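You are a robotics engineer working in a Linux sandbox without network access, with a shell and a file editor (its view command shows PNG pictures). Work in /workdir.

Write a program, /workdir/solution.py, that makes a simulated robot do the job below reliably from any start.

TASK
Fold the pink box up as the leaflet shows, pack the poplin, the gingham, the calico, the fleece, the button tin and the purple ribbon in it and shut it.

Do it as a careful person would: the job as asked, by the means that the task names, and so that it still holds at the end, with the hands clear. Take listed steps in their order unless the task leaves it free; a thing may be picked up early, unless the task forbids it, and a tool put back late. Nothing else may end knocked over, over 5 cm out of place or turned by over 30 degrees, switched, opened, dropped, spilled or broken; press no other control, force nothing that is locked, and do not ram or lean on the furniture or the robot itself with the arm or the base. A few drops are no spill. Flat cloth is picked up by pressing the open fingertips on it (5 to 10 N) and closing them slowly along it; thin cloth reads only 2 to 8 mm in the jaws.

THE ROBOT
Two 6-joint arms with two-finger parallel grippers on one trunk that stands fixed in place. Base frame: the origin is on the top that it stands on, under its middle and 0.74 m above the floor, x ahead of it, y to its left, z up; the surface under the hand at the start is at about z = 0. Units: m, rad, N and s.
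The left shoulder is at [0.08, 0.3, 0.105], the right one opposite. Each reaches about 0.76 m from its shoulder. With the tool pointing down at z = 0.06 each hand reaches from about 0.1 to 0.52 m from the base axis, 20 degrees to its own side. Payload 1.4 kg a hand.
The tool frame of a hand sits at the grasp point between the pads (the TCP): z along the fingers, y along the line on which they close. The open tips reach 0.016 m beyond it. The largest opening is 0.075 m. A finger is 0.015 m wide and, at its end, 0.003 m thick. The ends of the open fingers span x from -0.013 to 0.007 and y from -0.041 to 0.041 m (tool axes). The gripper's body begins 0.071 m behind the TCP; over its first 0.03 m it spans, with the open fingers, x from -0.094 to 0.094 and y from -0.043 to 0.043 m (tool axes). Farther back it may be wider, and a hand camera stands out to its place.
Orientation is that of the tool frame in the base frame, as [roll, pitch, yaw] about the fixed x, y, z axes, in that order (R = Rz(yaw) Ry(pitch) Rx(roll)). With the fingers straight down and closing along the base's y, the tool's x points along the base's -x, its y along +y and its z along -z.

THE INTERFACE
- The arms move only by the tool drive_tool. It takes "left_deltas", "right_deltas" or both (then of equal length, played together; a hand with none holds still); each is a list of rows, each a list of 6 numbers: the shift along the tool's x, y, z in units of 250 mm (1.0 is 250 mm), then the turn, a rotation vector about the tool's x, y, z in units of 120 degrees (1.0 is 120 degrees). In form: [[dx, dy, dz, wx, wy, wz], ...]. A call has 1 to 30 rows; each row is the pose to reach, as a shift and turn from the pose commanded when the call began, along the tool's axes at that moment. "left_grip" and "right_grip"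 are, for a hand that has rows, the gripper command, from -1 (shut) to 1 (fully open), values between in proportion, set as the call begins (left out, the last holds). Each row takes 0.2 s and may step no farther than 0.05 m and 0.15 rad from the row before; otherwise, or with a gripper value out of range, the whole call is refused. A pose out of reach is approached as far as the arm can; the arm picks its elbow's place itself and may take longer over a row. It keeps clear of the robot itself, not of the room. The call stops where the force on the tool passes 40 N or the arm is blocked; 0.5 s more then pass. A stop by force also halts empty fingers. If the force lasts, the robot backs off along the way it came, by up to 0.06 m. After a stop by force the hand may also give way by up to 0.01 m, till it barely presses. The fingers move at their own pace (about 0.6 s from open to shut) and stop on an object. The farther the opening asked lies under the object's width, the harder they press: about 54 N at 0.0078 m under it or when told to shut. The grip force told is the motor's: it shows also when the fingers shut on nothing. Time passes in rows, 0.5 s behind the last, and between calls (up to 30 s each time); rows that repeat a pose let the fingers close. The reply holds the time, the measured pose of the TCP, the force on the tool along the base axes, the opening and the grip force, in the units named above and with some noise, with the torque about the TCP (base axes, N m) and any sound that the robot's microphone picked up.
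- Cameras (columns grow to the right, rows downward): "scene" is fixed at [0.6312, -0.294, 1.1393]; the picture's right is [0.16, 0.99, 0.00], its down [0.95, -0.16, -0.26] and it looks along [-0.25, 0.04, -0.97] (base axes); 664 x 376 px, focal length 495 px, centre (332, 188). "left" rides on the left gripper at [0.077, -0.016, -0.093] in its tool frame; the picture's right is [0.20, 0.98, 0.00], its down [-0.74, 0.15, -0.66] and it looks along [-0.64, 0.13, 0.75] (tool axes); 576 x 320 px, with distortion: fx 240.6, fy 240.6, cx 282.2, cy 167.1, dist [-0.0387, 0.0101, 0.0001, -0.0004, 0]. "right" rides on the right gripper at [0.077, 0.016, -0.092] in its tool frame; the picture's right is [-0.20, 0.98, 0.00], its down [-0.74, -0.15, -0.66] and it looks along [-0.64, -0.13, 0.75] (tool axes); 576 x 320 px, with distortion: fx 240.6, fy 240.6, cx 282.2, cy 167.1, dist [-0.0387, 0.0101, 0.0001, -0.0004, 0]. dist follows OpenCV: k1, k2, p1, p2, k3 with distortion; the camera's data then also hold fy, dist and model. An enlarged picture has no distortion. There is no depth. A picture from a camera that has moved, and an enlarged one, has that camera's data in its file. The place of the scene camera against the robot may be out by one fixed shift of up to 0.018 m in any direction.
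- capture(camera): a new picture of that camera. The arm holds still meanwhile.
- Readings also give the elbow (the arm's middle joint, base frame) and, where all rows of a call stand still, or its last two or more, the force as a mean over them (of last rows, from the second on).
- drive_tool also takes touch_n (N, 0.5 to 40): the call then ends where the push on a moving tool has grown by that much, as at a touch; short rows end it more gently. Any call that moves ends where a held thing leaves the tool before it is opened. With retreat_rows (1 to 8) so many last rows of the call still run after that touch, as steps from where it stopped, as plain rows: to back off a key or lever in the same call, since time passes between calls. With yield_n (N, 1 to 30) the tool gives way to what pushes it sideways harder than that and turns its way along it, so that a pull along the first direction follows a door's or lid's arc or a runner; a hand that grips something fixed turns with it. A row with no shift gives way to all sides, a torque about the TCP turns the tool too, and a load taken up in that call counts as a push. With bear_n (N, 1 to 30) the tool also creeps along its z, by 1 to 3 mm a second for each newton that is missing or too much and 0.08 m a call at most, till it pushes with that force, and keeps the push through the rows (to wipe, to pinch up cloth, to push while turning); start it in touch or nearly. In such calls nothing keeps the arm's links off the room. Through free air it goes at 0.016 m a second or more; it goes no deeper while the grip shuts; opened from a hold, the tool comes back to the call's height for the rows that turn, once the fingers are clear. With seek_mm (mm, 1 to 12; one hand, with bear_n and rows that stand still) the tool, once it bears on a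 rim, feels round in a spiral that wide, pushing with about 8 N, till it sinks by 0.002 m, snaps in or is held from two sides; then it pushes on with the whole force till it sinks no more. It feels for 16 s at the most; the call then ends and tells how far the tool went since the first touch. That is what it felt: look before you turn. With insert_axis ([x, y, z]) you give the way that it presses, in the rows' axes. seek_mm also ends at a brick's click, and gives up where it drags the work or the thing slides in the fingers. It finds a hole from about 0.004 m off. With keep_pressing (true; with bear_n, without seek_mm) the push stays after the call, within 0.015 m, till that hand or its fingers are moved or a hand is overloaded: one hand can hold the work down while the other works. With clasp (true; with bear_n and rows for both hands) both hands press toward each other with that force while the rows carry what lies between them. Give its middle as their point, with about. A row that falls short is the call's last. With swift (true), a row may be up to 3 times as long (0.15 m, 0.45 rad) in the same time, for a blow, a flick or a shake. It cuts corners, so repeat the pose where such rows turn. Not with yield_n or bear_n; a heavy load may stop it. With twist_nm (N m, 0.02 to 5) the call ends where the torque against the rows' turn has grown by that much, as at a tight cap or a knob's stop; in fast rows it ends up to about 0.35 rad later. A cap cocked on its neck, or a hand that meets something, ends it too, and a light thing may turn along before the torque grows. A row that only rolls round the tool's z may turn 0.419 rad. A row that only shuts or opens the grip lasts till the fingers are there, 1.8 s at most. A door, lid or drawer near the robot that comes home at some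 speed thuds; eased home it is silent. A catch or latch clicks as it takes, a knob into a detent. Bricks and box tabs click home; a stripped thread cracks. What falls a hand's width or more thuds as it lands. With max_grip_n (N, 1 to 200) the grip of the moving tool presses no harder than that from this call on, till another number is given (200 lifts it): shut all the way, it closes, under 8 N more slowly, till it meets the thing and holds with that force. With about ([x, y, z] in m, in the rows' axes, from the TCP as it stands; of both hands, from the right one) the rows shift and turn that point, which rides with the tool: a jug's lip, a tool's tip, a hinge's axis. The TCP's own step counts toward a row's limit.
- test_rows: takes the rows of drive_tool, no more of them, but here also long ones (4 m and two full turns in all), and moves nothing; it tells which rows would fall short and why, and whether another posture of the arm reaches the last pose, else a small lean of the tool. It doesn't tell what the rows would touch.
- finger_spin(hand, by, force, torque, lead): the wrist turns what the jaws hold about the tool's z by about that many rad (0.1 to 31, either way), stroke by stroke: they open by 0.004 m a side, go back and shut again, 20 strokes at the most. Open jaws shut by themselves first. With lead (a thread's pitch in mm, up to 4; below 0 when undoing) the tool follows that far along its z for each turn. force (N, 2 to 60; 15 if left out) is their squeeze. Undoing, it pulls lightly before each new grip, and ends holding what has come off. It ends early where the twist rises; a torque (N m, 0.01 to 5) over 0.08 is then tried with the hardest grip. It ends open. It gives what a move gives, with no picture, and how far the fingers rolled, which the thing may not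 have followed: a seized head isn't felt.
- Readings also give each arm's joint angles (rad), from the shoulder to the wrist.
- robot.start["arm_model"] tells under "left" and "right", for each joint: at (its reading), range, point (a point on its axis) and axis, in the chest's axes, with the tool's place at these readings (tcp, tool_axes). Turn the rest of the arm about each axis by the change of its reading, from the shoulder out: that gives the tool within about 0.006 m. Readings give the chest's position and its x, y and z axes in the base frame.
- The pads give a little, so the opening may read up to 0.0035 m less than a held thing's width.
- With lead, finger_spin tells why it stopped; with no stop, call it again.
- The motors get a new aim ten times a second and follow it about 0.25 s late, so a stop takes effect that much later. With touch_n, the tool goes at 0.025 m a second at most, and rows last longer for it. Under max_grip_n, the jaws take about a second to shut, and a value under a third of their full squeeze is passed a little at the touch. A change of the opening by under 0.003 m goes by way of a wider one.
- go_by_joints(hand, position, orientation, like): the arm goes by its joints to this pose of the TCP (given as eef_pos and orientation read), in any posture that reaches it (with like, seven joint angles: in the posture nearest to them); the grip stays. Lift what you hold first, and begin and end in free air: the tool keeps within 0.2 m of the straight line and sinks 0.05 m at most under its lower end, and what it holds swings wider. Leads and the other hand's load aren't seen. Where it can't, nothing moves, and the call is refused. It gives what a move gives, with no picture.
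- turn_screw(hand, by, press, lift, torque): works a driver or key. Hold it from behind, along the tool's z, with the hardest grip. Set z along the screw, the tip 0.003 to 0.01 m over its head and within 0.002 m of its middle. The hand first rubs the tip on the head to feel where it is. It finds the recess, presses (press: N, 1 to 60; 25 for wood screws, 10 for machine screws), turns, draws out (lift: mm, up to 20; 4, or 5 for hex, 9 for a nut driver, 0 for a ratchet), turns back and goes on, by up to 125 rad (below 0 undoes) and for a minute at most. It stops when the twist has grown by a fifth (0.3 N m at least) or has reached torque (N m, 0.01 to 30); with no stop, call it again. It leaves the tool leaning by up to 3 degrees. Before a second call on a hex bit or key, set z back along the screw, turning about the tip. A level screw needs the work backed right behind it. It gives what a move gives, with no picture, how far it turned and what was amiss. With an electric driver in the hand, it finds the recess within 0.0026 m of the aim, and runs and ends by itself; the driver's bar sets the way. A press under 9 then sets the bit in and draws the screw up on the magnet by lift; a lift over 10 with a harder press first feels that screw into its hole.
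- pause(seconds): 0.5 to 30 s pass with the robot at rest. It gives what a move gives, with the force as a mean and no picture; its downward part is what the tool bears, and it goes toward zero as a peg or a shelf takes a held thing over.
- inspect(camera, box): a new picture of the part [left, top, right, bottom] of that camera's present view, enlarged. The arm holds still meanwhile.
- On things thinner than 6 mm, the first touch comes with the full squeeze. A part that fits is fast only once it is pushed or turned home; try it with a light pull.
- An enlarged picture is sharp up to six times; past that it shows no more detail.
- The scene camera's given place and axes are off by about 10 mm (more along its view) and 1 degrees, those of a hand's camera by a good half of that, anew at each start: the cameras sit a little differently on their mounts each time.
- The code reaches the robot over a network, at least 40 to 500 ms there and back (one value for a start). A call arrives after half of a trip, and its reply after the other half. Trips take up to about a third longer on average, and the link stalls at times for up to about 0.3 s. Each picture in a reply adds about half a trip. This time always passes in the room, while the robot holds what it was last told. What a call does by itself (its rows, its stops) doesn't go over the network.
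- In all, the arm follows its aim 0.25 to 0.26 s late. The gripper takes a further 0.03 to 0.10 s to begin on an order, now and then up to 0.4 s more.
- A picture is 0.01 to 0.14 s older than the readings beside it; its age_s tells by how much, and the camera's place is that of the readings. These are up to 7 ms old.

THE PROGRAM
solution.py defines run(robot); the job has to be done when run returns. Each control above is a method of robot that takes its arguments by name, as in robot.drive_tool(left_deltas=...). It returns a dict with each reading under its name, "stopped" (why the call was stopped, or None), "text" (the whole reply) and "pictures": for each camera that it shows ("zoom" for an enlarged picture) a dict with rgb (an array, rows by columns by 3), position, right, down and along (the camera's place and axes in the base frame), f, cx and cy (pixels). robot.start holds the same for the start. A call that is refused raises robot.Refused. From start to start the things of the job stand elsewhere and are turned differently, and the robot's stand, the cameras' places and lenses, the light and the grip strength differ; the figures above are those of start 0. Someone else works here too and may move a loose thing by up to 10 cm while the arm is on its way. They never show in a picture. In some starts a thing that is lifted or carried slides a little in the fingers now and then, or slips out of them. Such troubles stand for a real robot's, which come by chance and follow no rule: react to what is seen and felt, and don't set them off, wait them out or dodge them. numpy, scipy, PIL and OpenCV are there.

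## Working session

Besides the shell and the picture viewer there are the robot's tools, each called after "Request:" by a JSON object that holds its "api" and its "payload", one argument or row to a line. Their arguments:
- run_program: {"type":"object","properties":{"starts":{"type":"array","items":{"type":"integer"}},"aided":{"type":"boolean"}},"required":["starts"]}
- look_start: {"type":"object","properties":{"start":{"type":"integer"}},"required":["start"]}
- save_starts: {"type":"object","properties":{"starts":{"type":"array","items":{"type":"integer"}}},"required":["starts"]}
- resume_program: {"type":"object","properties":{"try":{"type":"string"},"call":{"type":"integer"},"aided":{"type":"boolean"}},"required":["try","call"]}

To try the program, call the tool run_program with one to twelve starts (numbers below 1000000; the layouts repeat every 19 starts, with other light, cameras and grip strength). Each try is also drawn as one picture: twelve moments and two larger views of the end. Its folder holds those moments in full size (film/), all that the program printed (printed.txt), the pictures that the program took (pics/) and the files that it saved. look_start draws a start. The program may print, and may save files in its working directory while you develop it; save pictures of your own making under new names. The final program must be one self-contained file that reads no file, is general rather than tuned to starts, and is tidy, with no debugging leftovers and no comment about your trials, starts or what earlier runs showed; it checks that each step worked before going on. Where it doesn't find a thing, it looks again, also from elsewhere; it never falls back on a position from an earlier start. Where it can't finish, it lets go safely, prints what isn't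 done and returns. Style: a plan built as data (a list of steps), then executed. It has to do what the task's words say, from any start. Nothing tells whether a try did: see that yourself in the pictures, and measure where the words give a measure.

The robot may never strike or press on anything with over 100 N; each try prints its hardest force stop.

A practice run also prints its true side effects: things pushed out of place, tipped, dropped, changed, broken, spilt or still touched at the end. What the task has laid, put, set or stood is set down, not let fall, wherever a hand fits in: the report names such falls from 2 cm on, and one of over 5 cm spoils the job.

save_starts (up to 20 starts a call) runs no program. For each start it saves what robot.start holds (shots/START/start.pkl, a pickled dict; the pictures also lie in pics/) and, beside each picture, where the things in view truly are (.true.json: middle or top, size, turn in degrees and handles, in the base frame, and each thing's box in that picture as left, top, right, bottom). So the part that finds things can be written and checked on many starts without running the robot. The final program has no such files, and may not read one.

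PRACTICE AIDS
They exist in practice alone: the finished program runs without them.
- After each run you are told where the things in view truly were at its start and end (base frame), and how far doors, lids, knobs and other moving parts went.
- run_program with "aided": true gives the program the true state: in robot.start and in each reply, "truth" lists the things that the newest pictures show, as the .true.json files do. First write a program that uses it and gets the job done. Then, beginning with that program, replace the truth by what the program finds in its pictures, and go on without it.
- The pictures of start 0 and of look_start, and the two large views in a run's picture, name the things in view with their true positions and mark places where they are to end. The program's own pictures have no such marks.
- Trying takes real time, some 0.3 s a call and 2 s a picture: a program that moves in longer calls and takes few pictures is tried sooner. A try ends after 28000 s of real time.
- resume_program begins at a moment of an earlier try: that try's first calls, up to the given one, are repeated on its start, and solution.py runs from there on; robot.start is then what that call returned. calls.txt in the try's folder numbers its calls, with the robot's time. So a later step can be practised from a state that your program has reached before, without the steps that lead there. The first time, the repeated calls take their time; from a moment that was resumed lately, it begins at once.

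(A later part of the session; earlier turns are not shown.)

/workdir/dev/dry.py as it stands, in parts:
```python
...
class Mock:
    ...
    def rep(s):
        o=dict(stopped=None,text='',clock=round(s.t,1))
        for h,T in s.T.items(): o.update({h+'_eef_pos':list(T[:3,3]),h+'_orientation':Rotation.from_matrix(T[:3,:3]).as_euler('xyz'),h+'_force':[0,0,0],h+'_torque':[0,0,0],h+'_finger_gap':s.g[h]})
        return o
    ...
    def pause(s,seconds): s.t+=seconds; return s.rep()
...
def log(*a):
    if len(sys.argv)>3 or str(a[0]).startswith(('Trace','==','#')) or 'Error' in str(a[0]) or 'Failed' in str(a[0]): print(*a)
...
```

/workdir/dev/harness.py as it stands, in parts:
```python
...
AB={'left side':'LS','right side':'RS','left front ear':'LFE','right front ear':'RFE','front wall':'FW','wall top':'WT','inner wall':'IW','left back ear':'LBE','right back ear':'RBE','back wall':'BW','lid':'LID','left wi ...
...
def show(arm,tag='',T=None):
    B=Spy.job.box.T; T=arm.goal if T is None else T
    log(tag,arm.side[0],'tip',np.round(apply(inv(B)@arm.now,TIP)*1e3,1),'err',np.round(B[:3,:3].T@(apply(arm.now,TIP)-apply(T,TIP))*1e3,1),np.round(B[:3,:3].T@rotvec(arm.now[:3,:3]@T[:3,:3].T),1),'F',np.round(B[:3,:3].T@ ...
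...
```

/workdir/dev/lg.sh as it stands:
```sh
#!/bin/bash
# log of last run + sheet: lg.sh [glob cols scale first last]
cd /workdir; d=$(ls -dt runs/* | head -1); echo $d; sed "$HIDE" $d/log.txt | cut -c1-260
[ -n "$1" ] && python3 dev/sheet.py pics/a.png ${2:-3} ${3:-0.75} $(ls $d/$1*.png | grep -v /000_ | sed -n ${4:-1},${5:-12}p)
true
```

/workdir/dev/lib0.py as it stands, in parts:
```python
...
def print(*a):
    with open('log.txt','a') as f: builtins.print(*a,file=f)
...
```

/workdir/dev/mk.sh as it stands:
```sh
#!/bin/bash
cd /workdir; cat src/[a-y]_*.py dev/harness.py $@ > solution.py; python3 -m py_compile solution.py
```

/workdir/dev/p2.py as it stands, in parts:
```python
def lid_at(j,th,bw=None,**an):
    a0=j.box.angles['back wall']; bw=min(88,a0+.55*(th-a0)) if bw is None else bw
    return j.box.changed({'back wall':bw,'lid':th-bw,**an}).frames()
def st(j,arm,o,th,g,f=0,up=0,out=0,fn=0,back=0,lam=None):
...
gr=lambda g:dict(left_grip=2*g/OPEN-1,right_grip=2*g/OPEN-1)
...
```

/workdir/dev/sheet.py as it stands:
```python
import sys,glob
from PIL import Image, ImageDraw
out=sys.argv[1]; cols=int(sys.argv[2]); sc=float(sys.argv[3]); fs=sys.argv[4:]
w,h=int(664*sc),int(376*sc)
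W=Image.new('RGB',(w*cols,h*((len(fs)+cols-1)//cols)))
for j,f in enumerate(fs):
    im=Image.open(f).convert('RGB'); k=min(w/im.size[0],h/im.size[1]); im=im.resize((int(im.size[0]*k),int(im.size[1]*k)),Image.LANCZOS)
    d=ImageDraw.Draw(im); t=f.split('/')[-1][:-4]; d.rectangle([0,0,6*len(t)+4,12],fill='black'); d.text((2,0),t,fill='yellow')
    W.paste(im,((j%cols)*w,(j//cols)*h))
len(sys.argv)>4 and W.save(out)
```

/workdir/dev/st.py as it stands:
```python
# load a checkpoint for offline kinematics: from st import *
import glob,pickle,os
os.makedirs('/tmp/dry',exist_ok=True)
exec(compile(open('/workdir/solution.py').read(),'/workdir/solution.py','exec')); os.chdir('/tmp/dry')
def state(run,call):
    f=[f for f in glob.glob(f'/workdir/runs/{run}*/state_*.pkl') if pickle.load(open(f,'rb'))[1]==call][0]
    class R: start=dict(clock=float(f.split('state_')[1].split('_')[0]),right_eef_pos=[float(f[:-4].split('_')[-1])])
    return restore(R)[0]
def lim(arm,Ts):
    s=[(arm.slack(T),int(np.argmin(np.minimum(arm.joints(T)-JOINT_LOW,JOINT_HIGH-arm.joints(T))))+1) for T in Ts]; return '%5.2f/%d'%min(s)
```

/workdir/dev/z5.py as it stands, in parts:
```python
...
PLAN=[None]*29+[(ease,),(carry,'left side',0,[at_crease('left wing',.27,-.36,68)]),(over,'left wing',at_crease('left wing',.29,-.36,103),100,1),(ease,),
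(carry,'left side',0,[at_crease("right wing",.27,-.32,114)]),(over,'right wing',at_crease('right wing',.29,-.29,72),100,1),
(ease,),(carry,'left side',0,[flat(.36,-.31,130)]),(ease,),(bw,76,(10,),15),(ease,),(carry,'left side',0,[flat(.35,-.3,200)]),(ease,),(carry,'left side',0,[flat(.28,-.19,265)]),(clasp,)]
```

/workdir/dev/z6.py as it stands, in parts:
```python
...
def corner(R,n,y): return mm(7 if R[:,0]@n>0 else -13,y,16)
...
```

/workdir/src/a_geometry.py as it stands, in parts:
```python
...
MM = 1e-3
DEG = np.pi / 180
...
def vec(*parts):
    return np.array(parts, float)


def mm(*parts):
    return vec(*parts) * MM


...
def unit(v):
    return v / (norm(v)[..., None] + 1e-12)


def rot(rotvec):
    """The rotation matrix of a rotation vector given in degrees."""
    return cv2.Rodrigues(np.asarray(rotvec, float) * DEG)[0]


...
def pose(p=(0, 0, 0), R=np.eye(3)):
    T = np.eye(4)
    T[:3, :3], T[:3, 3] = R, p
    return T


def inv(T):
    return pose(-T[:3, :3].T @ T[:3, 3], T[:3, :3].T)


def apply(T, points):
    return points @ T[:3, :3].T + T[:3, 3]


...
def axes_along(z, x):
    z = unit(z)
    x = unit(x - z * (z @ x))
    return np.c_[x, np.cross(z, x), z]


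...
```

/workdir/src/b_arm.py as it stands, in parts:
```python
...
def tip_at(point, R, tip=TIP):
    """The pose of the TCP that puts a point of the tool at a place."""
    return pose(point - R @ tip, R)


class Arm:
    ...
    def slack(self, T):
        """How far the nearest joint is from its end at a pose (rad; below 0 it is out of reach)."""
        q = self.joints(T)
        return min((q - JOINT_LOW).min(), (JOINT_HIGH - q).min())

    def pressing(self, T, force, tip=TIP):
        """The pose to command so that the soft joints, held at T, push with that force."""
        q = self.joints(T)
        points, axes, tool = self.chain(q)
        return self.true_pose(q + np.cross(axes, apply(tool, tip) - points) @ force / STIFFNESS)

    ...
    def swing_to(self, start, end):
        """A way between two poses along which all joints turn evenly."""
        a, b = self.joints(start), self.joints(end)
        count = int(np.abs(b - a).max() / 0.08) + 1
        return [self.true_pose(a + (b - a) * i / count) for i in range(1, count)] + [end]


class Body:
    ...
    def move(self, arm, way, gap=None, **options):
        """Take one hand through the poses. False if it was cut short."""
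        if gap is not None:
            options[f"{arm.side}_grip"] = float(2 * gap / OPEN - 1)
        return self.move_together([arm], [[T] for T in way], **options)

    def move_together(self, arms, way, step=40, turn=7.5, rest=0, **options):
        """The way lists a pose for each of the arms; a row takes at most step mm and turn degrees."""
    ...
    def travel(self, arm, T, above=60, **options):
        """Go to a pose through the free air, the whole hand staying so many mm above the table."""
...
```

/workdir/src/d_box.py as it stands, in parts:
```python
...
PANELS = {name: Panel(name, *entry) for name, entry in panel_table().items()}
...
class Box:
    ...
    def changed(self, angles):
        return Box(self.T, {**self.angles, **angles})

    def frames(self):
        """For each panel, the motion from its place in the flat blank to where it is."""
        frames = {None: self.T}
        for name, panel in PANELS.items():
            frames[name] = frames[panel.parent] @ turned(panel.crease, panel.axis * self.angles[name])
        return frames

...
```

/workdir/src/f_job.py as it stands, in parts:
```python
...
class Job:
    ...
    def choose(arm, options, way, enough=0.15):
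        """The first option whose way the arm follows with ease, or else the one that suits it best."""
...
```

Request:
{"api": "resume_program", "payload": {
  "try": "058_start15",
  "call": 594
}}

```text
start 15: the program ran to its end; ended at 1157 s after 18 calls; force stops 0; side effects: none; picture: runs/061_start15/film.png
truly, at the start (base frame, m): pink box middle [0.313, -0.298, 0.002], turned 84.0 degrees; poplin middle [0.279, 0.215, 0.016], turned -35.0 degrees; gingham middle [0.367, 0.146, 0.016], turned -40.0 degrees; calico middle [0.231, 0.153, 0.016], turned -41.0 degrees; fleece middle [0.32, 0.084, 0.016], turned -36.0 degrees; button tin middle [0.189, 0.087, 0.017], turned -38.0 degrees; purple ribbon middle [0.268, 0.026, 0.017], turned -38.0 degrees; pink box front wall middle [0.404, -0.308, 0.002], turned to -0.0 degrees (shut 90.0, open 0.0); pink box wall top middle [0.426, -0.311, 0.002], turned to -0.0 degrees (shut 90.0, open 0.0); pink box inner wall middle [0.448, -0.313, 0.002], turned to 0.0 degrees (shut 90.0, open 0.0); pink box right front ear middle [0.418, -0.188, 0.002], turned to 0.0 degrees (shut 90.0, open 0.0); pink box left front ear middle [0.391, -0.429, 0.002], turned to 0.0 degrees (shut 90.0, open 0.0); pink box right side middle [0.326, -0.178, 0.002], turned to 0.0 degrees (shut 90.0, open 0.0); pink box left side middle [0.299, -0.418, 0.002], turned to 0.0 degrees (shut 90.0, open 0.0); pink box back wall middle [0.222, -0.288, 0.002], turned to -0.0 degrees (shut 90.0, open 0.0); pink box right back ear middle [0.236, -0.168, 0.002], turned to 0.0 degrees (shut 90.0, open 0.0)
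truly, at the end (base frame, m): pink box middle [0.284, -0.184, 0.002], turned -95.0 degrees; poplin middle [0.282, -0.239, 0.011], turned -6.0 degrees; pink box inside top [0.286, -0.184, 0.003], turned -95.0 degrees; gingham middle [0.288, -0.183, 0.011], turned -6.0 degrees; calico middle [0.282, -0.239, 0.027], turned -5.0 degrees; fleece middle [0.287, -0.182, 0.027], turned -6.0 degrees; button tin middle [0.267, -0.121, 0.012], turned -38.0 degrees; purple ribbon middle [0.32, -0.127, 0.012], turned -38.0 degrees; goods board middle [0.276, 0.119, 0.004], turned -38.0 degrees; pink box right lid wing middle [0.43, -0.306, 0.069], turned to 45.0 degrees (shut 90.0, open 0.0); pink box right back ear middle [0.345, -0.269, 0.021], turned to 88.0 degrees (shut 90.0, open 0.0); pink box right side middle [0.275, -0.285, 0.021], turned to 90.8 degrees (shut 90.0, open 0.0); pink box lid flap middle [0.498, -0.205, 0.111], turned to 60.1 degrees (shut 90.0, open 0.0); pink box lid middle [0.443, -0.199, 0.059], turned to -1.0 degrees (shut 90.0, open 0.0); pink box back wall middle [0.372, -0.193, 0.012], turned to 33.8 degrees (shut 90.0, open 0.0); pink box left lid wing middle [0.449, -0.094, 0.071], turned to 54.5 degrees (shut 90.0, open 0.0)
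truly, parts that move: pink box front wall turns from 90 (shut) to 0 (open) degrees: -0 at the start, -0 to -0 on the way, -0 at the end; pink box wall top turns from 90 (shut) to 0 (open) degrees: -0 at the start, -0 to 81.8 on the way, 81.8 at the end; pink box inner wall turns from 90 (shut) to 0 (open) degrees: 0 at the start, 0 to 97.1 on the way, 97.1 at the end; pink box right front ear turns from 90 (shut) to 0 (open) degrees: 0 at the start, 0 to 0 on the way, 0 at the end; pink box left front ear turns from 90 (shut) to 0 (open) degrees: 0 at the start, 0 to 0 on the way, 0 at the end; pink box right side turns from 90 (shut) to 0 (open) degrees: 0 at the start, 0 to 90.8 on the way, 90.8 at the end; pink box left side turns from 90 (shut) to 0 (open) degrees: 0 at the start, 0 to 88.4 on the way, 88.4 at the end; pink box back wall turns from 90 (shut) to 0 (open) degrees: -0 at the start, -0 to 33.8 on the way, 33.8 at the end
```

```bash
cd /workdir && dev/lg.sh; cp $(ls -dt runs/* | head -1)/hand.png pics/hand.png
```

```text
runs/061_start15
resumed 058_start15/state_1135.1_0.2719.pkl 1135.1
== done 49 shape call 612 t 1156.8
```

View /workdir/pics/hand.png

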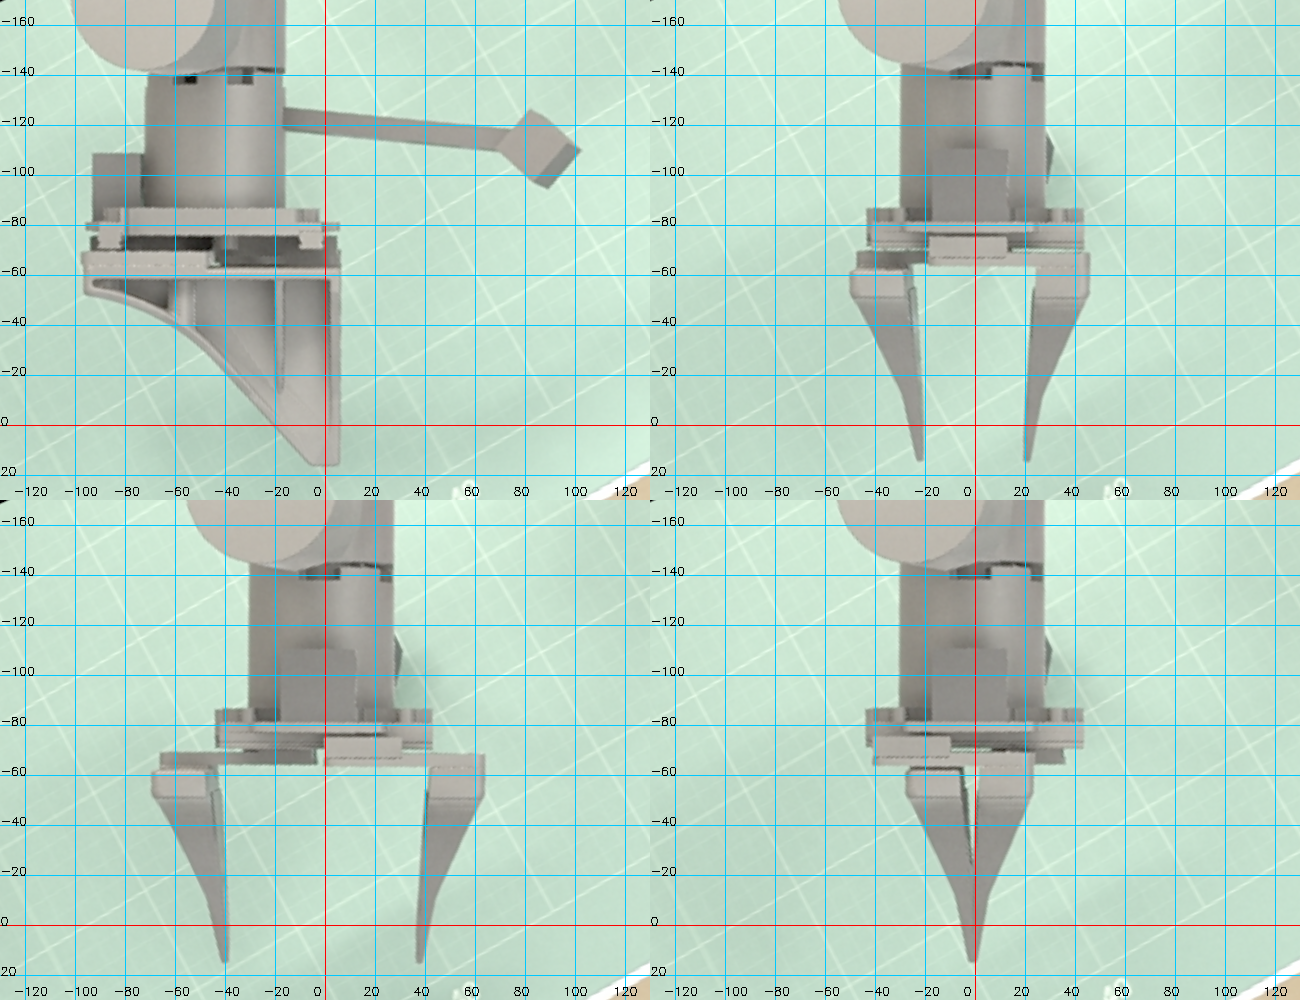

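```bash
cd /workdir && cat > dev/clash.py <<'E'
# offline hand model: signed distance (mm, approximate) of points given in the tool frame
def hand_sdf(p,gap,side):
    x,y,z=(p*1e3).T; box=lambda *a:np.max(a,0)
    t=np.interp(z,[-50,-12,16],[23,6,3]); ay=abs(y)-gap/2; xl=np.interp(z,[-52,-44,-35,16],[-95,-68,-52,-7])
    cy=-18 if side=='left' else 18
    return np.array([box(z-16,-70-z,x-6.5,(xl-x)*.72,-ay,ay-t),box(z+63,-88-z,x-6.5,-96-x,abs(y)-43),box(z+87,-215-z,np.hypot(x+44,y)-np.where(z<-140,50,30)),
        np.sqrt((x-85)**2+(y-cy)**2+(z+110)**2)-18,box(x-85,-20-x,np.hypot(y-cy*(x+44)/129,z+118)-6)])
PARTS=['finger','plate','motor','camera','stalk']
def panel_points(P,step=4e-3):
    lo,hi=P.outline.min(0),P.outline.max(0); g=np.array([(a,b,lo[2]) for a in np.arange(lo[0]+step/2,hi[0],step) for b in np.arange(lo[1]+step/2,hi[1],step)])
    c=np.float32(P.outline[:,:2]); return np.vstack([g[[cv2.pointPolygonTest(c,(float(a),float(b)),False)>0 for a,b,_ in g]],P.rim,P.outline])
PP={n:panel_points(P) for n,P in PANELS.items()}
def clash(arm,T,gap,box,skip=()):
    fr=box.frames(); r=[]
    for n in PANELS:
        d=hand_sdf(apply(inv(T)@fr[n],PP[n]),gap,arm.side).min(1)-1.5
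        if n in skip: d[0]=99
        r.append((round(float(d.min())),AB.get(n,n),PARTS[d.argmin()]))
    hull=mm(*[(x,s*y,z) for s in(-1,1) for x,y,z in((6.5,gap/2+3,16),(-7,gap/2+3,16),(-95,gap/2+23,-52),(6.5,gap/2+23,-50),(-95,43,-87),(6.5,43,-87),(-95,43,-65),(6.5,43,-65),(100,30,-105),(88,30,-95))])
    r.append((round(float(apply(T,hull)[:,2].min()*1e3)),'table',''))
    return sorted(r)[:2]
E
cat > dev/p3.py <<'E'
def swing3(j,t0=132,t1=140):
    b=j.body; B=j.box.T; L,Rr=j.left,j.right; a0=j.box.angles['back wall']+j.box.angles['lid']
    def hold(l,d,f=0): R=B[:3,:3]@rot(X*l)@axes_along(-Z,Y); return L.pressing(tip_at(apply(B,mm(-62,-65,42.5))-R[:,2]*d*MM,R,mm(-13,0,9)),-Z*f)
    l=j.choose(L,(30,35,40),lambda l:[hold(l,0,5),hold(l,40)],.06); log('# hold',l,L.slack(hold(l,0)))
    way=lambda a,o:[st(j,a,o,a0,75,up=55,back=20),st(j,a,o,a0,75,back=20)]+[st(j,a,o,th,75,fn=.7*min(1,(th-a0)/60)) for th in np.linspace(a0,t1,14)]
    end=lambda a,o:[st(j,a,o,t1,75,up=30),st(j,a,o,t0,35,4.5),st(j,a,o,165,35,4.5)]
    opts=[(l,f,l2) for l2 in (0,10,15,20,25,30,35,40,45) for l in (0,10) for f in (-1,1)]
    j.os={'left':j.choose(L,opts,lambda o:end(L,o),.06),'right':j.choose(Rr,opts,lambda o:way(Rr,o)+end(Rr,o),.06)}; log('#',j.os)
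    for th in (60,90,110,125,140):
        bw=min(88,a0+.55*(th-a0)); bx=j.box.changed({'back wall':bw,'lid':th-bw}); log('#',th,clash(L,hold(l,0),50,bx,('wall top','inner wall','front wall')),clash(Rr,st(j,Rr,j.os['right'],th,75),75,bx),clash(L,st(j,L,j.os['left'],th,75),75,bx))
    w=way(Rr,j.os['right']); b.travel(Rr,w[0],gap=75)
    b.travel(L,hold(l,40),gap=50); b.move(L,[hold(l,0),hold(l,0,5)],step=12,rest=1); show(L,'hold',hold(l,0))
    b.move(Rr,w[1:],step=12,rest=1); rep(j,'up',[(Rr,st(j,Rr,j.os['right'],t1,75))],L)
    o=j.os['left']; out=pose(B[:3,:3]@mm(-130,0,10))
    b.move(L,[hold(l,0),hold(l,40),out@hold(l,40)],step=15); rep(j,'free',[(Rr,st(j,Rr,j.os['right'],t1,75))],L)
    b.move(L,L.swing_to(L.goal,st(j,L,o,t1,75,up=20,out=100))+[st(j,L,o,t1,75,up=20),st(j,L,o,t1,75)],gap=75,step=20)
    at=[st(j,a,j.os[a.side],t0,75,fn=.35) for a in b.arms]
    b.move_together(b.arms,[at],step=8,rest=1); rep(j,'both',zip(b.arms,at),L)
PLAN[49:]=[(swing3,),(wings2,132)]
E
dev/mk.sh dev/clash.py dev/y[1-6].py dev/z[1-6].py dev/p[123].py && python3 dev/dry.py 058 594
```

```text
# hold 30 0.22571184360623997
# {'left': (0, -1, 0), 'right': (0, 1, 10)}
# 60 [(3, 'LFE', 'finger'), (10, 'LS', 'finger')] [(0, 'FL', 'finger'), (0, 'LID', 'finger')] [(-5, 'LID', 'finger'), (-4, 'FL', 'finger')]
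# 90 [(3, 'LFE', 'finger'), (10, 'LS', 'finger')] [(0, 'LID', 'finger'), (1, 'FL', 'finger')] [(0, 'FL', 'finger'), (0, 'LID', 'finger')]
# 110 [(3, 'LFE', 'finger'), (10, 'LS', 'finger')] [(0, 'LID', 'finger'), (1, 'FL', 'finger')] [(0, 'LID', 'finger'), (5, 'FL', 'finger')]
# 125 [(3, 'LFE', 'finger'), (10, 'LS', 'finger')] [(0, 'LID', 'finger'), (10, 'FL', 'finger')] [(0, 'LID', 'finger'), (12, 'FL', 'finger')]
# 140 [(3, 'LFE', 'finger'), (10, 'LS', 'finger')] [(0, 'LID', 'finger'), (14, 'RW', 'finger')] [(0, 'LID', 'finger'), (17, 'FL', 'finger')]
== done 49 swing3 call 614 t 1178.6
== done 50 wings2 call 644 t 1248.3
```

```bash
cd /workdir/dev; python3 -c "
from st import *
import st as S
j=state('058',594); st=S.__dict__['st']
for a,o in ((j.left,(0,-1,0)),(j.right,(0,1,10))):
  for th in (132,150,163,168):
    print(a.side,th,[clash(a,st(j,a,o,th,35),35,j.box.changed({'back wall':88,'lid':th-88,'left wing':w,'right wing':w})) for w in (100,110)],apply(inv(j.box.T)@st(j,a,o,th,35),mm((0,17.5,16),(0,-17.5,16))).ravel()*1e3)
"
```

```text
left 132 [[(-1, 'LW', 'finger'), (1, 'LID', 'finger')], [(1, 'LID', 'finger'), (1, 'LW', 'finger')]] [-96.78   1.87 104.54 -65.87  12.87 116.75]
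left 150 [[(-1, 'LW', 'finger'), (0, 'LID', 'finger')], [(0, 'LID', 'finger'), (1, 'LW', 'finger')]] [-96.23 -15.85  78.09 -65.32  -7.64  92.32]
left 163 [[(-1, 'LW', 'finger'), (0, 'LID', 'finger')], [(0, 'LID', 'finger'), (1, 'LW', 'finger')]] [-95.5  -21.78  55.63 -64.6  -16.98  71.34]
left 168 [[(-1, 'LW', 'finger'), (0, 'LID', 'finger')], [(0, 'LID', 'finger'), (1, 'LW', 'finger')]] [-95.2  -22.7   46.71 -64.29 -19.28  62.78]
right 132 [[(-1, 'RW', 'finger'), (0, 'LID', 'finger')], [(0, 'LID', 'finger'), (1, 'RW', 'finger')]] [ 65.93  12.85 116.99  96.84   1.86 104.78]
right 150 [[(-1, 'RW', 'finger'), (0, 'LID', 'finger')], [(0, 'LID', 'finger'), (1, 'RW', 'finger')]] [ 65.3   -7.61  92.33  96.2  -15.83  78.1 ]
right 163 [[(-1, 'RW', 'finger'), (0, 'LID', 'finger')], [(0, 'LID', 'finger'), (1, 'RW', 'finger')]] [ 64.58 -16.95  71.35  95.48 -21.76  55.63]
right 168 [[(-1, 'RW', 'finger'), (0, 'LID', 'finger')], [(0, 'LID', 'finger'), (1, 'RW', 'finger')]] [ 64.27 -19.26  62.79  95.17 -22.68  46.72]
```

Request:
{"api": "resume_program", "payload": {
  "try": "058_start15",
  "call": 594,
  "aided": true
}}

```text
start 15: the program ran to its end; ended at 1243 s after 50 calls; force stops 0; side effects: kit box front is still touched; kit box lid is still touched; picture: runs/062_start15/film.png
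truly, at the start (base frame, m): pink box middle [0.313, -0.298, 0.002], turned 84.0 degrees; poplin middle [0.279, 0.215, 0.016], turned -35.0 degrees; gingham middle [0.367, 0.146, 0.016], turned -40.0 degrees; calico middle [0.231, 0.153, 0.016], turned -41.0 degrees; fleece middle [0.32, 0.084, 0.016], turned -36.0 degrees; button tin middle [0.189, 0.087, 0.017], turned -38.0 degrees; purple ribbon middle [0.268, 0.026, 0.017], turned -38.0 degrees; pink box front wall middle [0.404, -0.308, 0.002], turned to -0.0 degrees (shut 90.0, open 0.0); pink box wall top middle [0.426, -0.311, 0.002], turned to -0.0 degrees (shut 90.0, open 0.0); pink box inner wall middle [0.448, -0.313, 0.002], turned to 0.0 degrees (shut 90.0, open 0.0); pink box right front ear middle [0.418, -0.188, 0.002], turned to 0.0 degrees (shut 90.0, open 0.0); pink box left front ear middle [0.391, -0.429, 0.002], turned to 0.0 degrees (shut 90.0, open 0.0); pink box right side middle [0.326, -0.178, 0.002], turned to 0.0 degrees (shut 90.0, open 0.0); pink box left side middle [0.299, -0.418, 0.002], turned to 0.0 degrees (shut 90.0, open 0.0); pink box back wall middle [0.222, -0.288, 0.002], turned to -0.0 degrees (shut 90.0, open 0.0); pink box right back ear middle [0.236, -0.168, 0.002], turned to 0.0 degrees (shut 90.0, open 0.0)
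truly, at the end (base frame, m): pink box middle [0.181, -0.17, 0.002], turned -95.0 degrees; poplin middle [0.18, -0.226, 0.011], turned -6.0 degrees; gingham middle [0.186, -0.169, 0.011], turned -6.0 degrees; calico middle [0.18, -0.227, 0.027], turned -6.0 degrees; fleece middle [0.185, -0.169, 0.027], turned -6.0 degrees; button tin middle [0.165, -0.107, 0.012], turned -38.0 degrees; purple ribbon middle [0.218, -0.114, 0.012], turned -38.0 degrees; pink box right lid wing middle [0.243, -0.284, 0.105], turned to 45.2 degrees (shut 90.0, open 0.0); pink box left lid wing middle [0.26, -0.072, 0.105], turned to 54.7 degrees (shut 90.0, open 0.0); pink box lid middle [0.263, -0.178, 0.104], turned to 28.8 degrees (shut 90.0, open 0.0); pink box lid flap middle [0.244, -0.176, 0.176], turned to 60.5 degrees (shut 90.0, open 0.0); pink box left back ear middle [0.257, -0.097, 0.021], turned to 87.0 degrees (shut 90.0, open 0.0); pink box right back ear middle [0.242, -0.255, 0.021], turned to 88.5 degrees (shut 90.0, open 0.0); pink box right side middle [0.172, -0.271, 0.021], turned to 90.7 degrees (shut 90.0, open 0.0); pink box left side middle [0.19, -0.069, 0.021], turned to 88.4 degrees (shut 90.0, open 0.0); pink box back wall middle [0.26, -0.178, 0.019], turned to 65.8 degrees (shut 90.0, open 0.0)
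truly, parts that move: pink box front wall turns from 90 (shut) to 0 (open) degrees: -0 at the start, -0 to 89.3 on the way, 89.3 at the end; pink box wall top turns from 90 (shut) to 0 (open) degrees: -0 at the start, -0 to 81.9 on the way, 81.9 at the end; pink box inner wall turns from 90 (shut) to 0 (open) degrees: 0 at the start, 0 to 97.1 on the way, 96.9 at the end; pink box right front ear turns from 90 (shut) to 0 (open) degrees: 0 at the start, 0 to 0 on the way, 0 at the end; pink box left front ear turns from 90 (shut) to 0 (open) degrees: 0 at the start, 0 to 89.5 on the way, 89.5 at the end; pink box right side turns from 90 (shut) to 0 (open) degrees: 0 at the start, 0 to 90.8 on the way, 90.7 at the end; pink box left side turns from 90 (shut) to 0 (open) degrees: 0 at the start, 0 to 88.4 on the way, 88.4 at the end; pink box back wall turns from 90 (shut) to 0 (open) degrees: -0 at the start, -0 to 90.7 on the way, 65.8 at the end
```

```bash
cd /workdir && HIDE='s/ \(FW\|WT\|IW\|.[FB]E\)[0-9]\S*//g;/^#/d;/^ \[/d;/^ fit/d;/^over/d;/ease/d;s/ M \[[^]]*\]//' dev/lg.sh 'pics/*' 4 0.5 1 20
```

```text
runs/062_start15
resumed 058_start15/state_1135.1_0.2719.pkl 1135.1
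hold l tip [-62.5 -53.2  40.9] err [-0.4 -3.  -2. ] [-0.8  0.1 -0.1] F [-0.5 -1.1  5.6] gap 50.4 T[[0.284, -0.184, 0.002] -95.0 0] LS88 RS91 BW34 RW45 FL60
up r tip [96.2 -3.3 91.5] err [-2.7  5.4 -1.7] [ 0.3  1.5 -0.6] F [-0.   1.4  1.3] gap 74.7 T[[0.284, -0.184, 0.002] -96.0 0] LS88 RS91 BW91 LID46 LW54 RW45 FL61
free r tip [96.2 -3.4 91.4] err [-2.7  5.3 -1.8] [ 0.3  1.5 -0.6] F [-0.6  1.3  1.3] gap 74.7 T[[0.284, -0.184, 0.002] -96.0 0] LS88 RS91 BW91 LID46 LW54 RW45 FL61
both l tip [-97.6  -0.6 104.2] err [2.1 0.3 1.7] [ 0.5 -0.4 -0.2] F [-0.6 -0.4 -0.1] gap 75.0 T[[0.283, -0.185, 0.002] -96.0 0] LS88 RS91 BW91 LID40 LW54 RW45 FL61
both r tip [97.9  1.6 99.9] err [-1.2  2.3 -3.5] [-0.2  1.9 -0.2] F [0.3 0.5 0.3] gap 74.7 
== done 49 swing3 call 614 t 1179.9
squeezed l tip [-82.7   7.7 109.1] err [-1.4  0.3 -1.5] [ 0.4  0.1 -1.1] F [-5.4  0.  -0.5] gap 35.7 T[[0.227, -0.176, 0.002] -98.0 0] LS88 BW80 LID34 LW55 RW46 FL61
squeezed r tip [ 80.8   4.4 106.8] err [-0.5 -2.9 -4.1] [-0.8  1.5  1.1] F [ 5.3 -0.5 -0.3] gap 35.4 
150 l tip [-82.4  -7.6  82. ] err [-1.6  4.1 -3.2] [ 0.9  0.8 -0.4] F [-3.3  1.5  0.6] gap 35.7 T[[0.2, -0.172, 0.002] -98.0 0] LS88 BW80 LID33 LW55 RW46 FL61
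150 r tip [ 80.4 -13.3  82.7] err [-0.4 -1.6 -2.5] [-0.6  0.8  0.9] F [4.  0.6 0.6] gap 35.4 
163 l tip [-80.6 -13.5  68.1] err [-0.6  5.8  4.6] [ 1.7 -0.1 -0.3] F [-4.2  0.8  2. ] gap 35.4 T[[0.19, -0.172, 0.002] -98.0 0] LS88 BW80 LID32 LW55 RW45 FL61
163 r tip [ 80.5 -17.3  62.1] err [ 0.5  2.1 -1.4] [0.6 0.4 0.7] F [4.1 0.8 0.9] gap 35.4 
opened l tip [-87.9 -19.6  59.1] err [-1.3  0.8 -1.1] [0.1 0.5 0.1] F [0.6 1.3 1.1] gap 50.6 T[[0.183, -0.171, 0.002] -97.0 0] LS88 BW71 LID30 LW55 RW45 FL60
opened r tip [ 85.5 -20.3  57.1] err [-1.1  0.1 -3. ] [-0.5  0.8 -0. ] F [-0.4  0.3 -0.1] gap 50.6 
off l tip [-96.2 -20.2 114.7] err [ 0.5  0.2 -5.4] [-0.2  0.5  0.1] F [ 0.2 -0.1 -0.2] gap 50.6 T[[0.181, -0.17, 0.002] -95.0 0] LS88 BW66 LID29 LW55 RW45 FL60
30 s l tip [-96.2 -19.7 116.1] err [ 0.5  0.7 -4. ] [-0.1  0.4  0.2] F [ 0.1  0.2 -0.1] gap 50.6 T[[0.181, -0.17, 0.002] -95.0 0] LS88 BW66 LID29 LW55 RW45 FL60
== done 50 wings2 call 644 t 1242.9
```

View /workdir/pics/a.png

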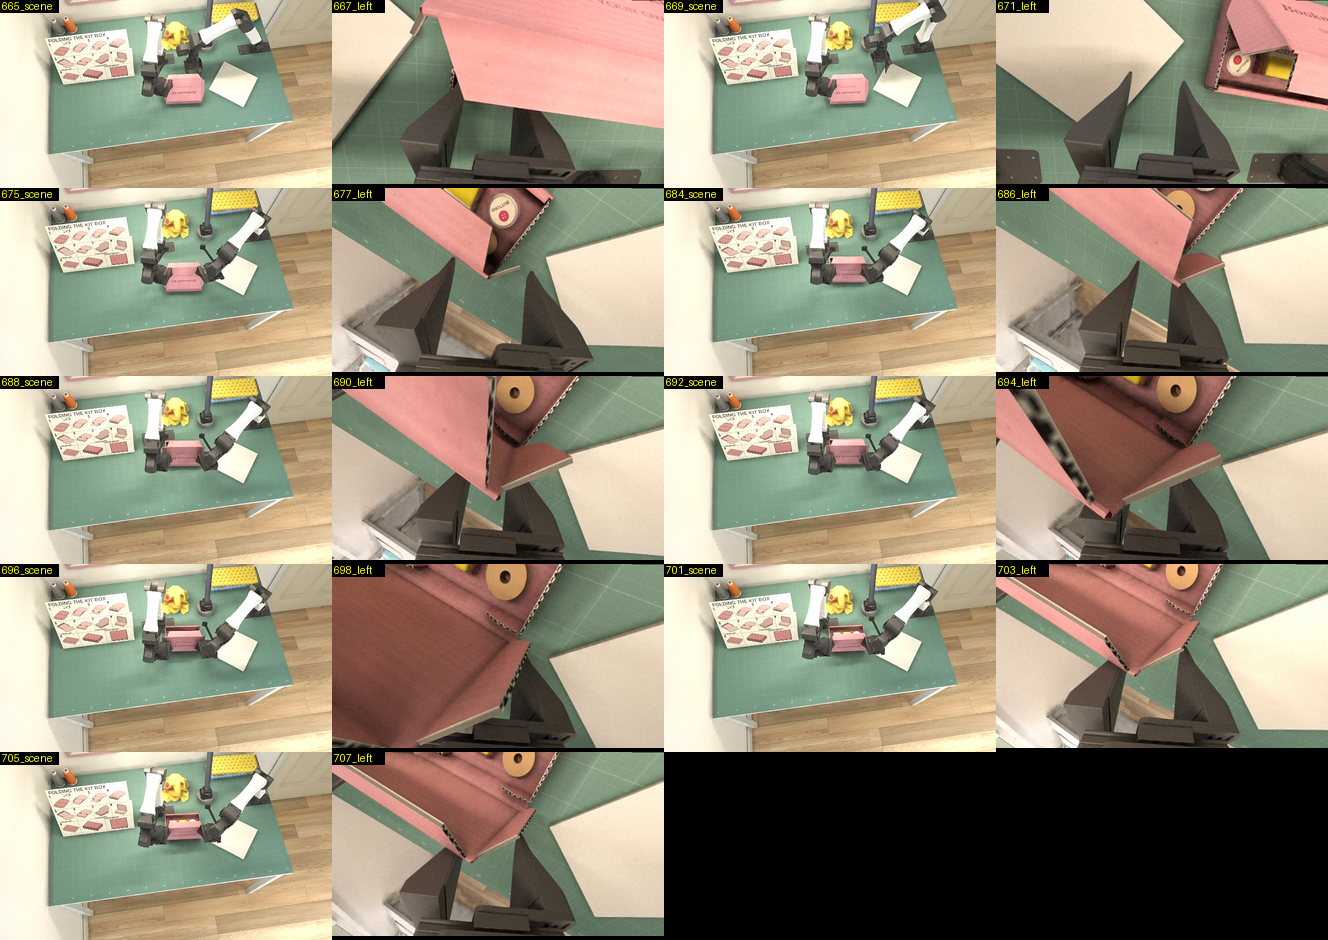

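```bash
cd /workdir && cat > dev/p5.py <<'E'
def wings3(j,t0=132):
    b=j.body; L=j.left
    at=lambda *p,**k:[st(j,a,j.os[a.side],*p,**k) for a in b.arms]
    for g,f in ((67,0),(60,0),(55,.3),(50,.9),(46,1.6),(42,2.5),(38,3.5),(34,4.5)):
        b.move_together(b.arms,[at(t0,g,f,fn=.35)],rest=1,**gr(g)); rep(j,g,zip(b.arms,at(t0,g)),L,j.right)
PLAN[50:]=[(wings3,)]
E
dev/mk.sh dev/clash.py dev/y[1-6].py dev/z[1-6].py dev/p[1235].py && python3 dev/dry.py 062 614
```

```text
== done 50 wings3 call 663 t 1206.0
```

Request:
{"api": "resume_program", "payload": {
  "try": "062_start15",
  "call": 614,
  "aided": true
}}

```text
start 15: the program ran to its end; ended at 1210 s after 49 calls; force stops 0; side effects: kit box lid is still touched; kit box left dust is still touched; picture: runs/063_start15/film.png
truly, at the start (base frame, m): pink box middle [0.313, -0.298, 0.002], turned 84.0 degrees; poplin middle [0.279, 0.215, 0.016], turned -35.0 degrees; gingham middle [0.367, 0.146, 0.016], turned -40.0 degrees; calico middle [0.231, 0.153, 0.016], turned -41.0 degrees; fleece middle [0.32, 0.084, 0.016], turned -36.0 degrees; button tin middle [0.189, 0.087, 0.017], turned -38.0 degrees; purple ribbon middle [0.268, 0.026, 0.017], turned -38.0 degrees; pink box front wall middle [0.404, -0.308, 0.002], turned to -0.0 degrees (shut 90.0, open 0.0); pink box wall top middle [0.426, -0.311, 0.002], turned to -0.0 degrees (shut 90.0, open 0.0); pink box inner wall middle [0.448, -0.313, 0.002], turned to 0.0 degrees (shut 90.0, open 0.0); pink box right front ear middle [0.418, -0.188, 0.002], turned to 0.0 degrees (shut 90.0, open 0.0); pink box left front ear middle [0.391, -0.429, 0.002], turned to 0.0 degrees (shut 90.0, open 0.0); pink box right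 side middle [0.326, -0.178, 0.002], turned to 0.0 degrees (shut 90.0, open 0.0); pink box left side middle [0.299, -0.418, 0.002], turned to 0.0 degrees (shut 90.0, open 0.0); pink box back wall middle [0.222, -0.288, 0.002], turned to -0.0 degrees (shut 90.0, open 0.0); pink box right back ear middle [0.236, -0.168, 0.002], turned to 0.0 degrees (shut 90.0, open 0.0)
truly, at the end (base frame, m): pink box middle [0.2, -0.192, 0.002], turned -100.0 degrees; gingham middle [0.206, -0.191, 0.011], turned -11.0 degrees; calico middle [0.195, -0.247, 0.027], turned -10.0 degrees; fleece middle [0.205, -0.19, 0.027], turned -11.0 degrees; purple ribbon middle [0.243, -0.138, 0.012], turned -43.0 degrees; pink box left lid wing middle [0.28, -0.099, 0.104], turned to 54.8 degrees (shut 90.0, open 0.0); pink box lid middle [0.274, -0.205, 0.104], turned to 30.3 degrees (shut 90.0, open 0.0); pink box right lid wing middle [0.245, -0.308, 0.105], turned to 45.3 degrees (shut 90.0, open 0.0); pink box lid flap middle [0.249, -0.2, 0.174], turned to 60.5 degrees (shut 90.0, open 0.0); pink box right back ear middle [0.254, -0.281, 0.021], turned to 88.6 degrees (shut 90.0, open 0.0); pink box left back ear middle [0.282, -0.125, 0.021], turned to 87.3 degrees (shut 90.0, open 0.0); pink box back wall middle [0.278, -0.205, 0.02], turned to 69.0 degrees (shut 90.0, open 0.0); pink box left side middle [0.218, -0.091, 0.021], turned to 88.4 degrees (shut 90.0, open 0.0); pink box right side middle [0.183, -0.291, 0.021], turned to 90.7 degrees (shut 90.0, open 0.0); pink box wall top middle [0.133, -0.18, 0.041], turned to 81.9 degrees (shut 90.0, open 0.0); pink box inner wall middle [0.137, -0.18, 0.022], turned to 96.9 degrees (shut 90.0, open 0.0)
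truly, parts that move: pink box front wall turns from 90 (shut) to 0 (open) degrees: -0 at the start, -0 to -0 on the way, -0 at the end; pink box wall top turns from 90 (shut) to 0 (open) degrees: -0 at the start, -0 to 81.9 on the way, 81.9 at the end; pink box inner wall turns from 90 (shut) to 0 (open) degrees: 0 at the start, 0 to 97.1 on the way, 96.9 at the end; pink box right front ear turns from 90 (shut) to 0 (open) degrees: 0 at the start, 0 to 89.5 on the way, 89.5 at the end; pink box left front ear turns from 90 (shut) to 0 (open) degrees: 0 at the start, 0 to 89.5 on the way, 89.5 at the end; pink box right side turns from 90 (shut) to 0 (open) degrees: 0 at the start, 0 to 90.8 on the way, 90.7 at the end; pink box left side turns from 90 (shut) to 0 (open) degrees: 0 at the start, 0 to 88.4 on the way, 88.4 at the end; pink box back wall turns from 90 (shut) to 0 (open) degrees: -0 at the start, -0 to 90.6 on the way, 69 at the end
```

```bash
cd /workdir && HIDE='s/ \(FW\|WT\|IW\|.[FB]E\|.S\|FL\)[0-9]\S*//g;/^#/d;/^ \[/d;/^ fit/d;/^over/d;/ease/d;s/ M \[[^]]*\]//' dev/lg.sh 'pics/*t' 4 0.55 1 20
```

```text
runs/063_start15
resumed 062_start15/state_1179.9_0.2749.pkl 1179.9
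67 l tip [-96.3   0.3 104.6] err [-0.9 -2.  -0.4] [-0.2  0.2 -0.3] F [-0.9 -0.5 -0.4] gap 66.9 T[[0.282, -0.186, 0.002] -97.0 0] BW91 LID40 LW54 RW45
67 r tip [ 93.8   2.  100.7] err [-1.8 -0.4 -4.6] [-0.7  1.9 -0.2] F [0.3 0.5 0.1] gap 66.7 
60 l tip [-93.3   2.  106. ] err [-1.  -1.4 -0.3] [-0.2  0.3 -0.2] F [-0.7 -0.7 -0.2] gap 60.0 T[[0.276, -0.183, 0.002] -97.0 0] LID39 LW54 RW46
60 r tip [ 92.7   3.1 101.8] err [ 0.3 -0.3 -4.7] [-0.6  1.5 -0.5] F [ 0.5 -0.1  0.1] gap 59.8 
55 l tip [-92.9   3.2 106.2] err [-2.7 -1.  -0.9] [-0.1  0.6 -0.2] F [-1.7 -0.2 -0.1] gap 55.2 T[[0.275, -0.179, 0.002] -96.0 0] LID38 LW61 RW49
55 r tip [ 91.5   3.8 103. ] err [ 1.3 -0.4 -4.4] [-0.7  1.1 -0.2] F [ 1.  -0.5 -0.3] gap 55.0 
50 l tip [-89.2   4.7 107.5] err [-1.3 -0.3 -0.6] [ 0.2  0.4 -0.3] F [-1.9 -0.3 -0.2] gap 50.1 T[[0.269, -0.179, 0.002] -97.0 0] BW91 LID38 LW61 RW52
50 r tip [ 87.9   4.2 104. ] err [-0.1 -0.8 -4.3] [-0.9  1.4 -0.1] F [ 0.9  0.4 -0.1] gap 49.9 
46 l tip [-83.    6.1 109.1] err [3.2 0.5 0.4] [ 0.5 -0.8 -0.5] F [-0.4  0.7  0.4] gap 46.2 T[[0.256, -0.181, 0.002] -99.0 0] BW90 LID38 LW58 RW46
46 r tip [ 83.    4.4 105.5] err [-3.3 -1.2 -3.4] [-0.7  2.   0.3] F [ 0.5 -0.1 -0. ] gap 46.0 
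42 l tip [-79.4   6.4 111.9] err [5.  0.1 2.4] [ 0.6 -1.2 -0.7] F [-2.9 -0.5 -0.6] gap 42.3 T[[0.237, -0.179, 0.002] -98.0 0] BW84 LID36 LW55 RW46
42 r tip [ 80.8   4.8 107.2] err [-3.7 -1.5 -2.4] [-0.9  2.3  0.3] F [ 1.8 -0.2 -0.4] gap 42.1 
38 l tip [-68.9   8.7 116.5] err [13.8  1.8  6.4] [ 1.1 -3.  -1.3] F [-0.7  0.8  0.7] gap 38.4 T[[0.209, -0.186, 0.002] -99.0 0] BW72 LID32 LW55 RW45
38 r tip [ 73.6   5.2 109.2] err [-9.1 -1.7 -1.1] [-1.   3.6  0.9] F [0.4 0.  0. ] gap 38.2 
34 l tip [-62.7   8.2 118.5] err [18.2  0.6  7.7] [ 1.4 -4.  -1.6] F [-1.2 -0.5 -0.4] gap 34.3 T[[0.2, -0.192, 0.002] -100.0 0] BW69 LID30 LW55 RW45
34 r tip [ 66.8   3.2 111.9] err [-14.1  -4.4   0.9] [-1.4  5.2  0.9] F [ 0.  -0.3 -0.4] gap 34.0 
== done 50 wings3 call 663 t 1210.2
```

View /workdir/pics/a.png

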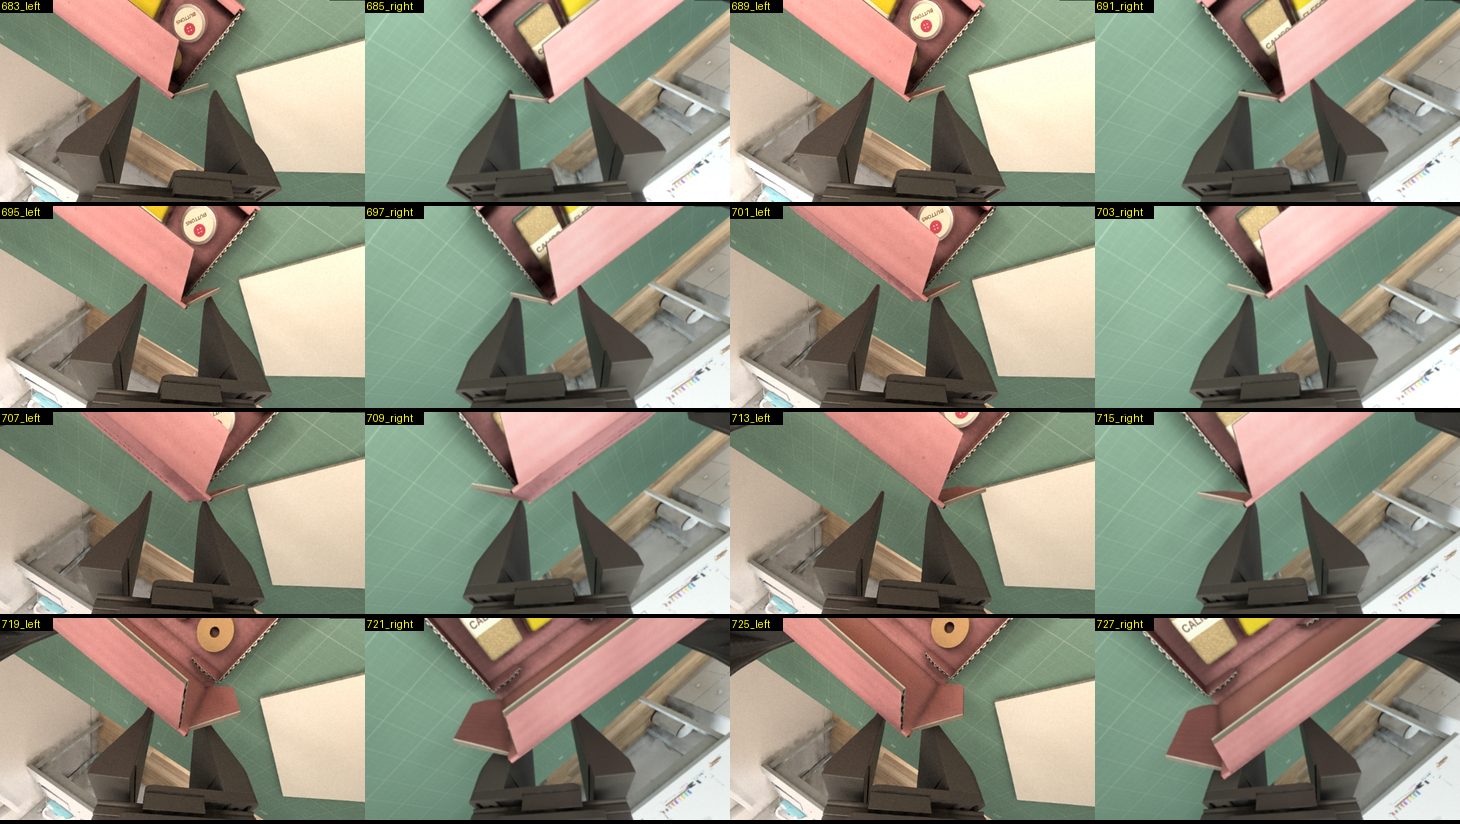

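```bash
cd /workdir && cat > dev/p5.py <<'E'
def cage(j,arm,o,th,ph,f=0,fz=.25,out=0,al=33,up=0,u=212):
    B=j.box.T; s=-1 if arm is j.left else 1; Fr=lid_at(j,th,86)['lid']; c,n=np.cos(ph*DEG),np.sin(ph*DEG)
    e=mm(s*(96.8+31.3*c+1.5*n+out),u,1.5+31.3*n-1.5*c); g=min(75,(e[2]/MM+9*np.cos(al*DEG))/np.sin(al*DEG))
    J=Fr[:3,:3]@vec(-s*np.cos(al*DEG),0,-np.sin(al*DEG)); D=B[:3,:3]@rot(X*o[0])@-Z; z=unit(D-J*(D@J)); R=np.c_[np.cross(J*o[1],z),J*o[1],z]
    p=apply(Fr,e+mm(-s*np.sin(al*DEG),0,np.cos(al*DEG))*9)
    return arm.pressing(tip_at(p+Z*up*MM,R,corner(R,Fr[:3,2],-o[1]*g/2)),-B[:3,0]*s*f-Z*fz),g
def wings3(j,t0=133,t1=156):
    b=j.body; L=j.left
    def go(th,ph,f,tag=1,dg=0,**k):
        g=min(75,cage(j,L,(0,1),th,ph)[1]+dg); b.move_together(b.arms,[[cage(j,a,j.os[a.side],th,ph,f,**k)[0] for a in b.arms]],step=5,rest=1,**gr(g))
        if tag: rep(j,(th,ph),[(a,cage(j,a,j.os[a.side],th,ph,0,0,**k)[0]) for a in b.arms],L,j.right)
    go(140,50,0,0,out=10,dg=8); go(140,50,0,out=6); go(138,52,1); go(136,62,1.4,0,4); go(135,75,1.9,1,4); go(t0,88,2.4,0); go(t0,99,2.8); go(t1,99,2.8)
    go(t1,90,0,out=12); go(163,90,0,0,out=16); b.robot.pause(seconds=10)
    go(163,90,0,out=16,up=50); b.robot.pause(seconds=30); rep(j,'30 s',[(L,None)],L,j.right)
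PLAN[50:]=[(wings3,)]
E
dev/mk.sh dev/clash.py dev/y[1-6].py dev/z[1-6].py dev/p[1235].py && python3 dev/dry.py 062 614
```

```text
== done 50 wings3 call 668 t 1266.6
```

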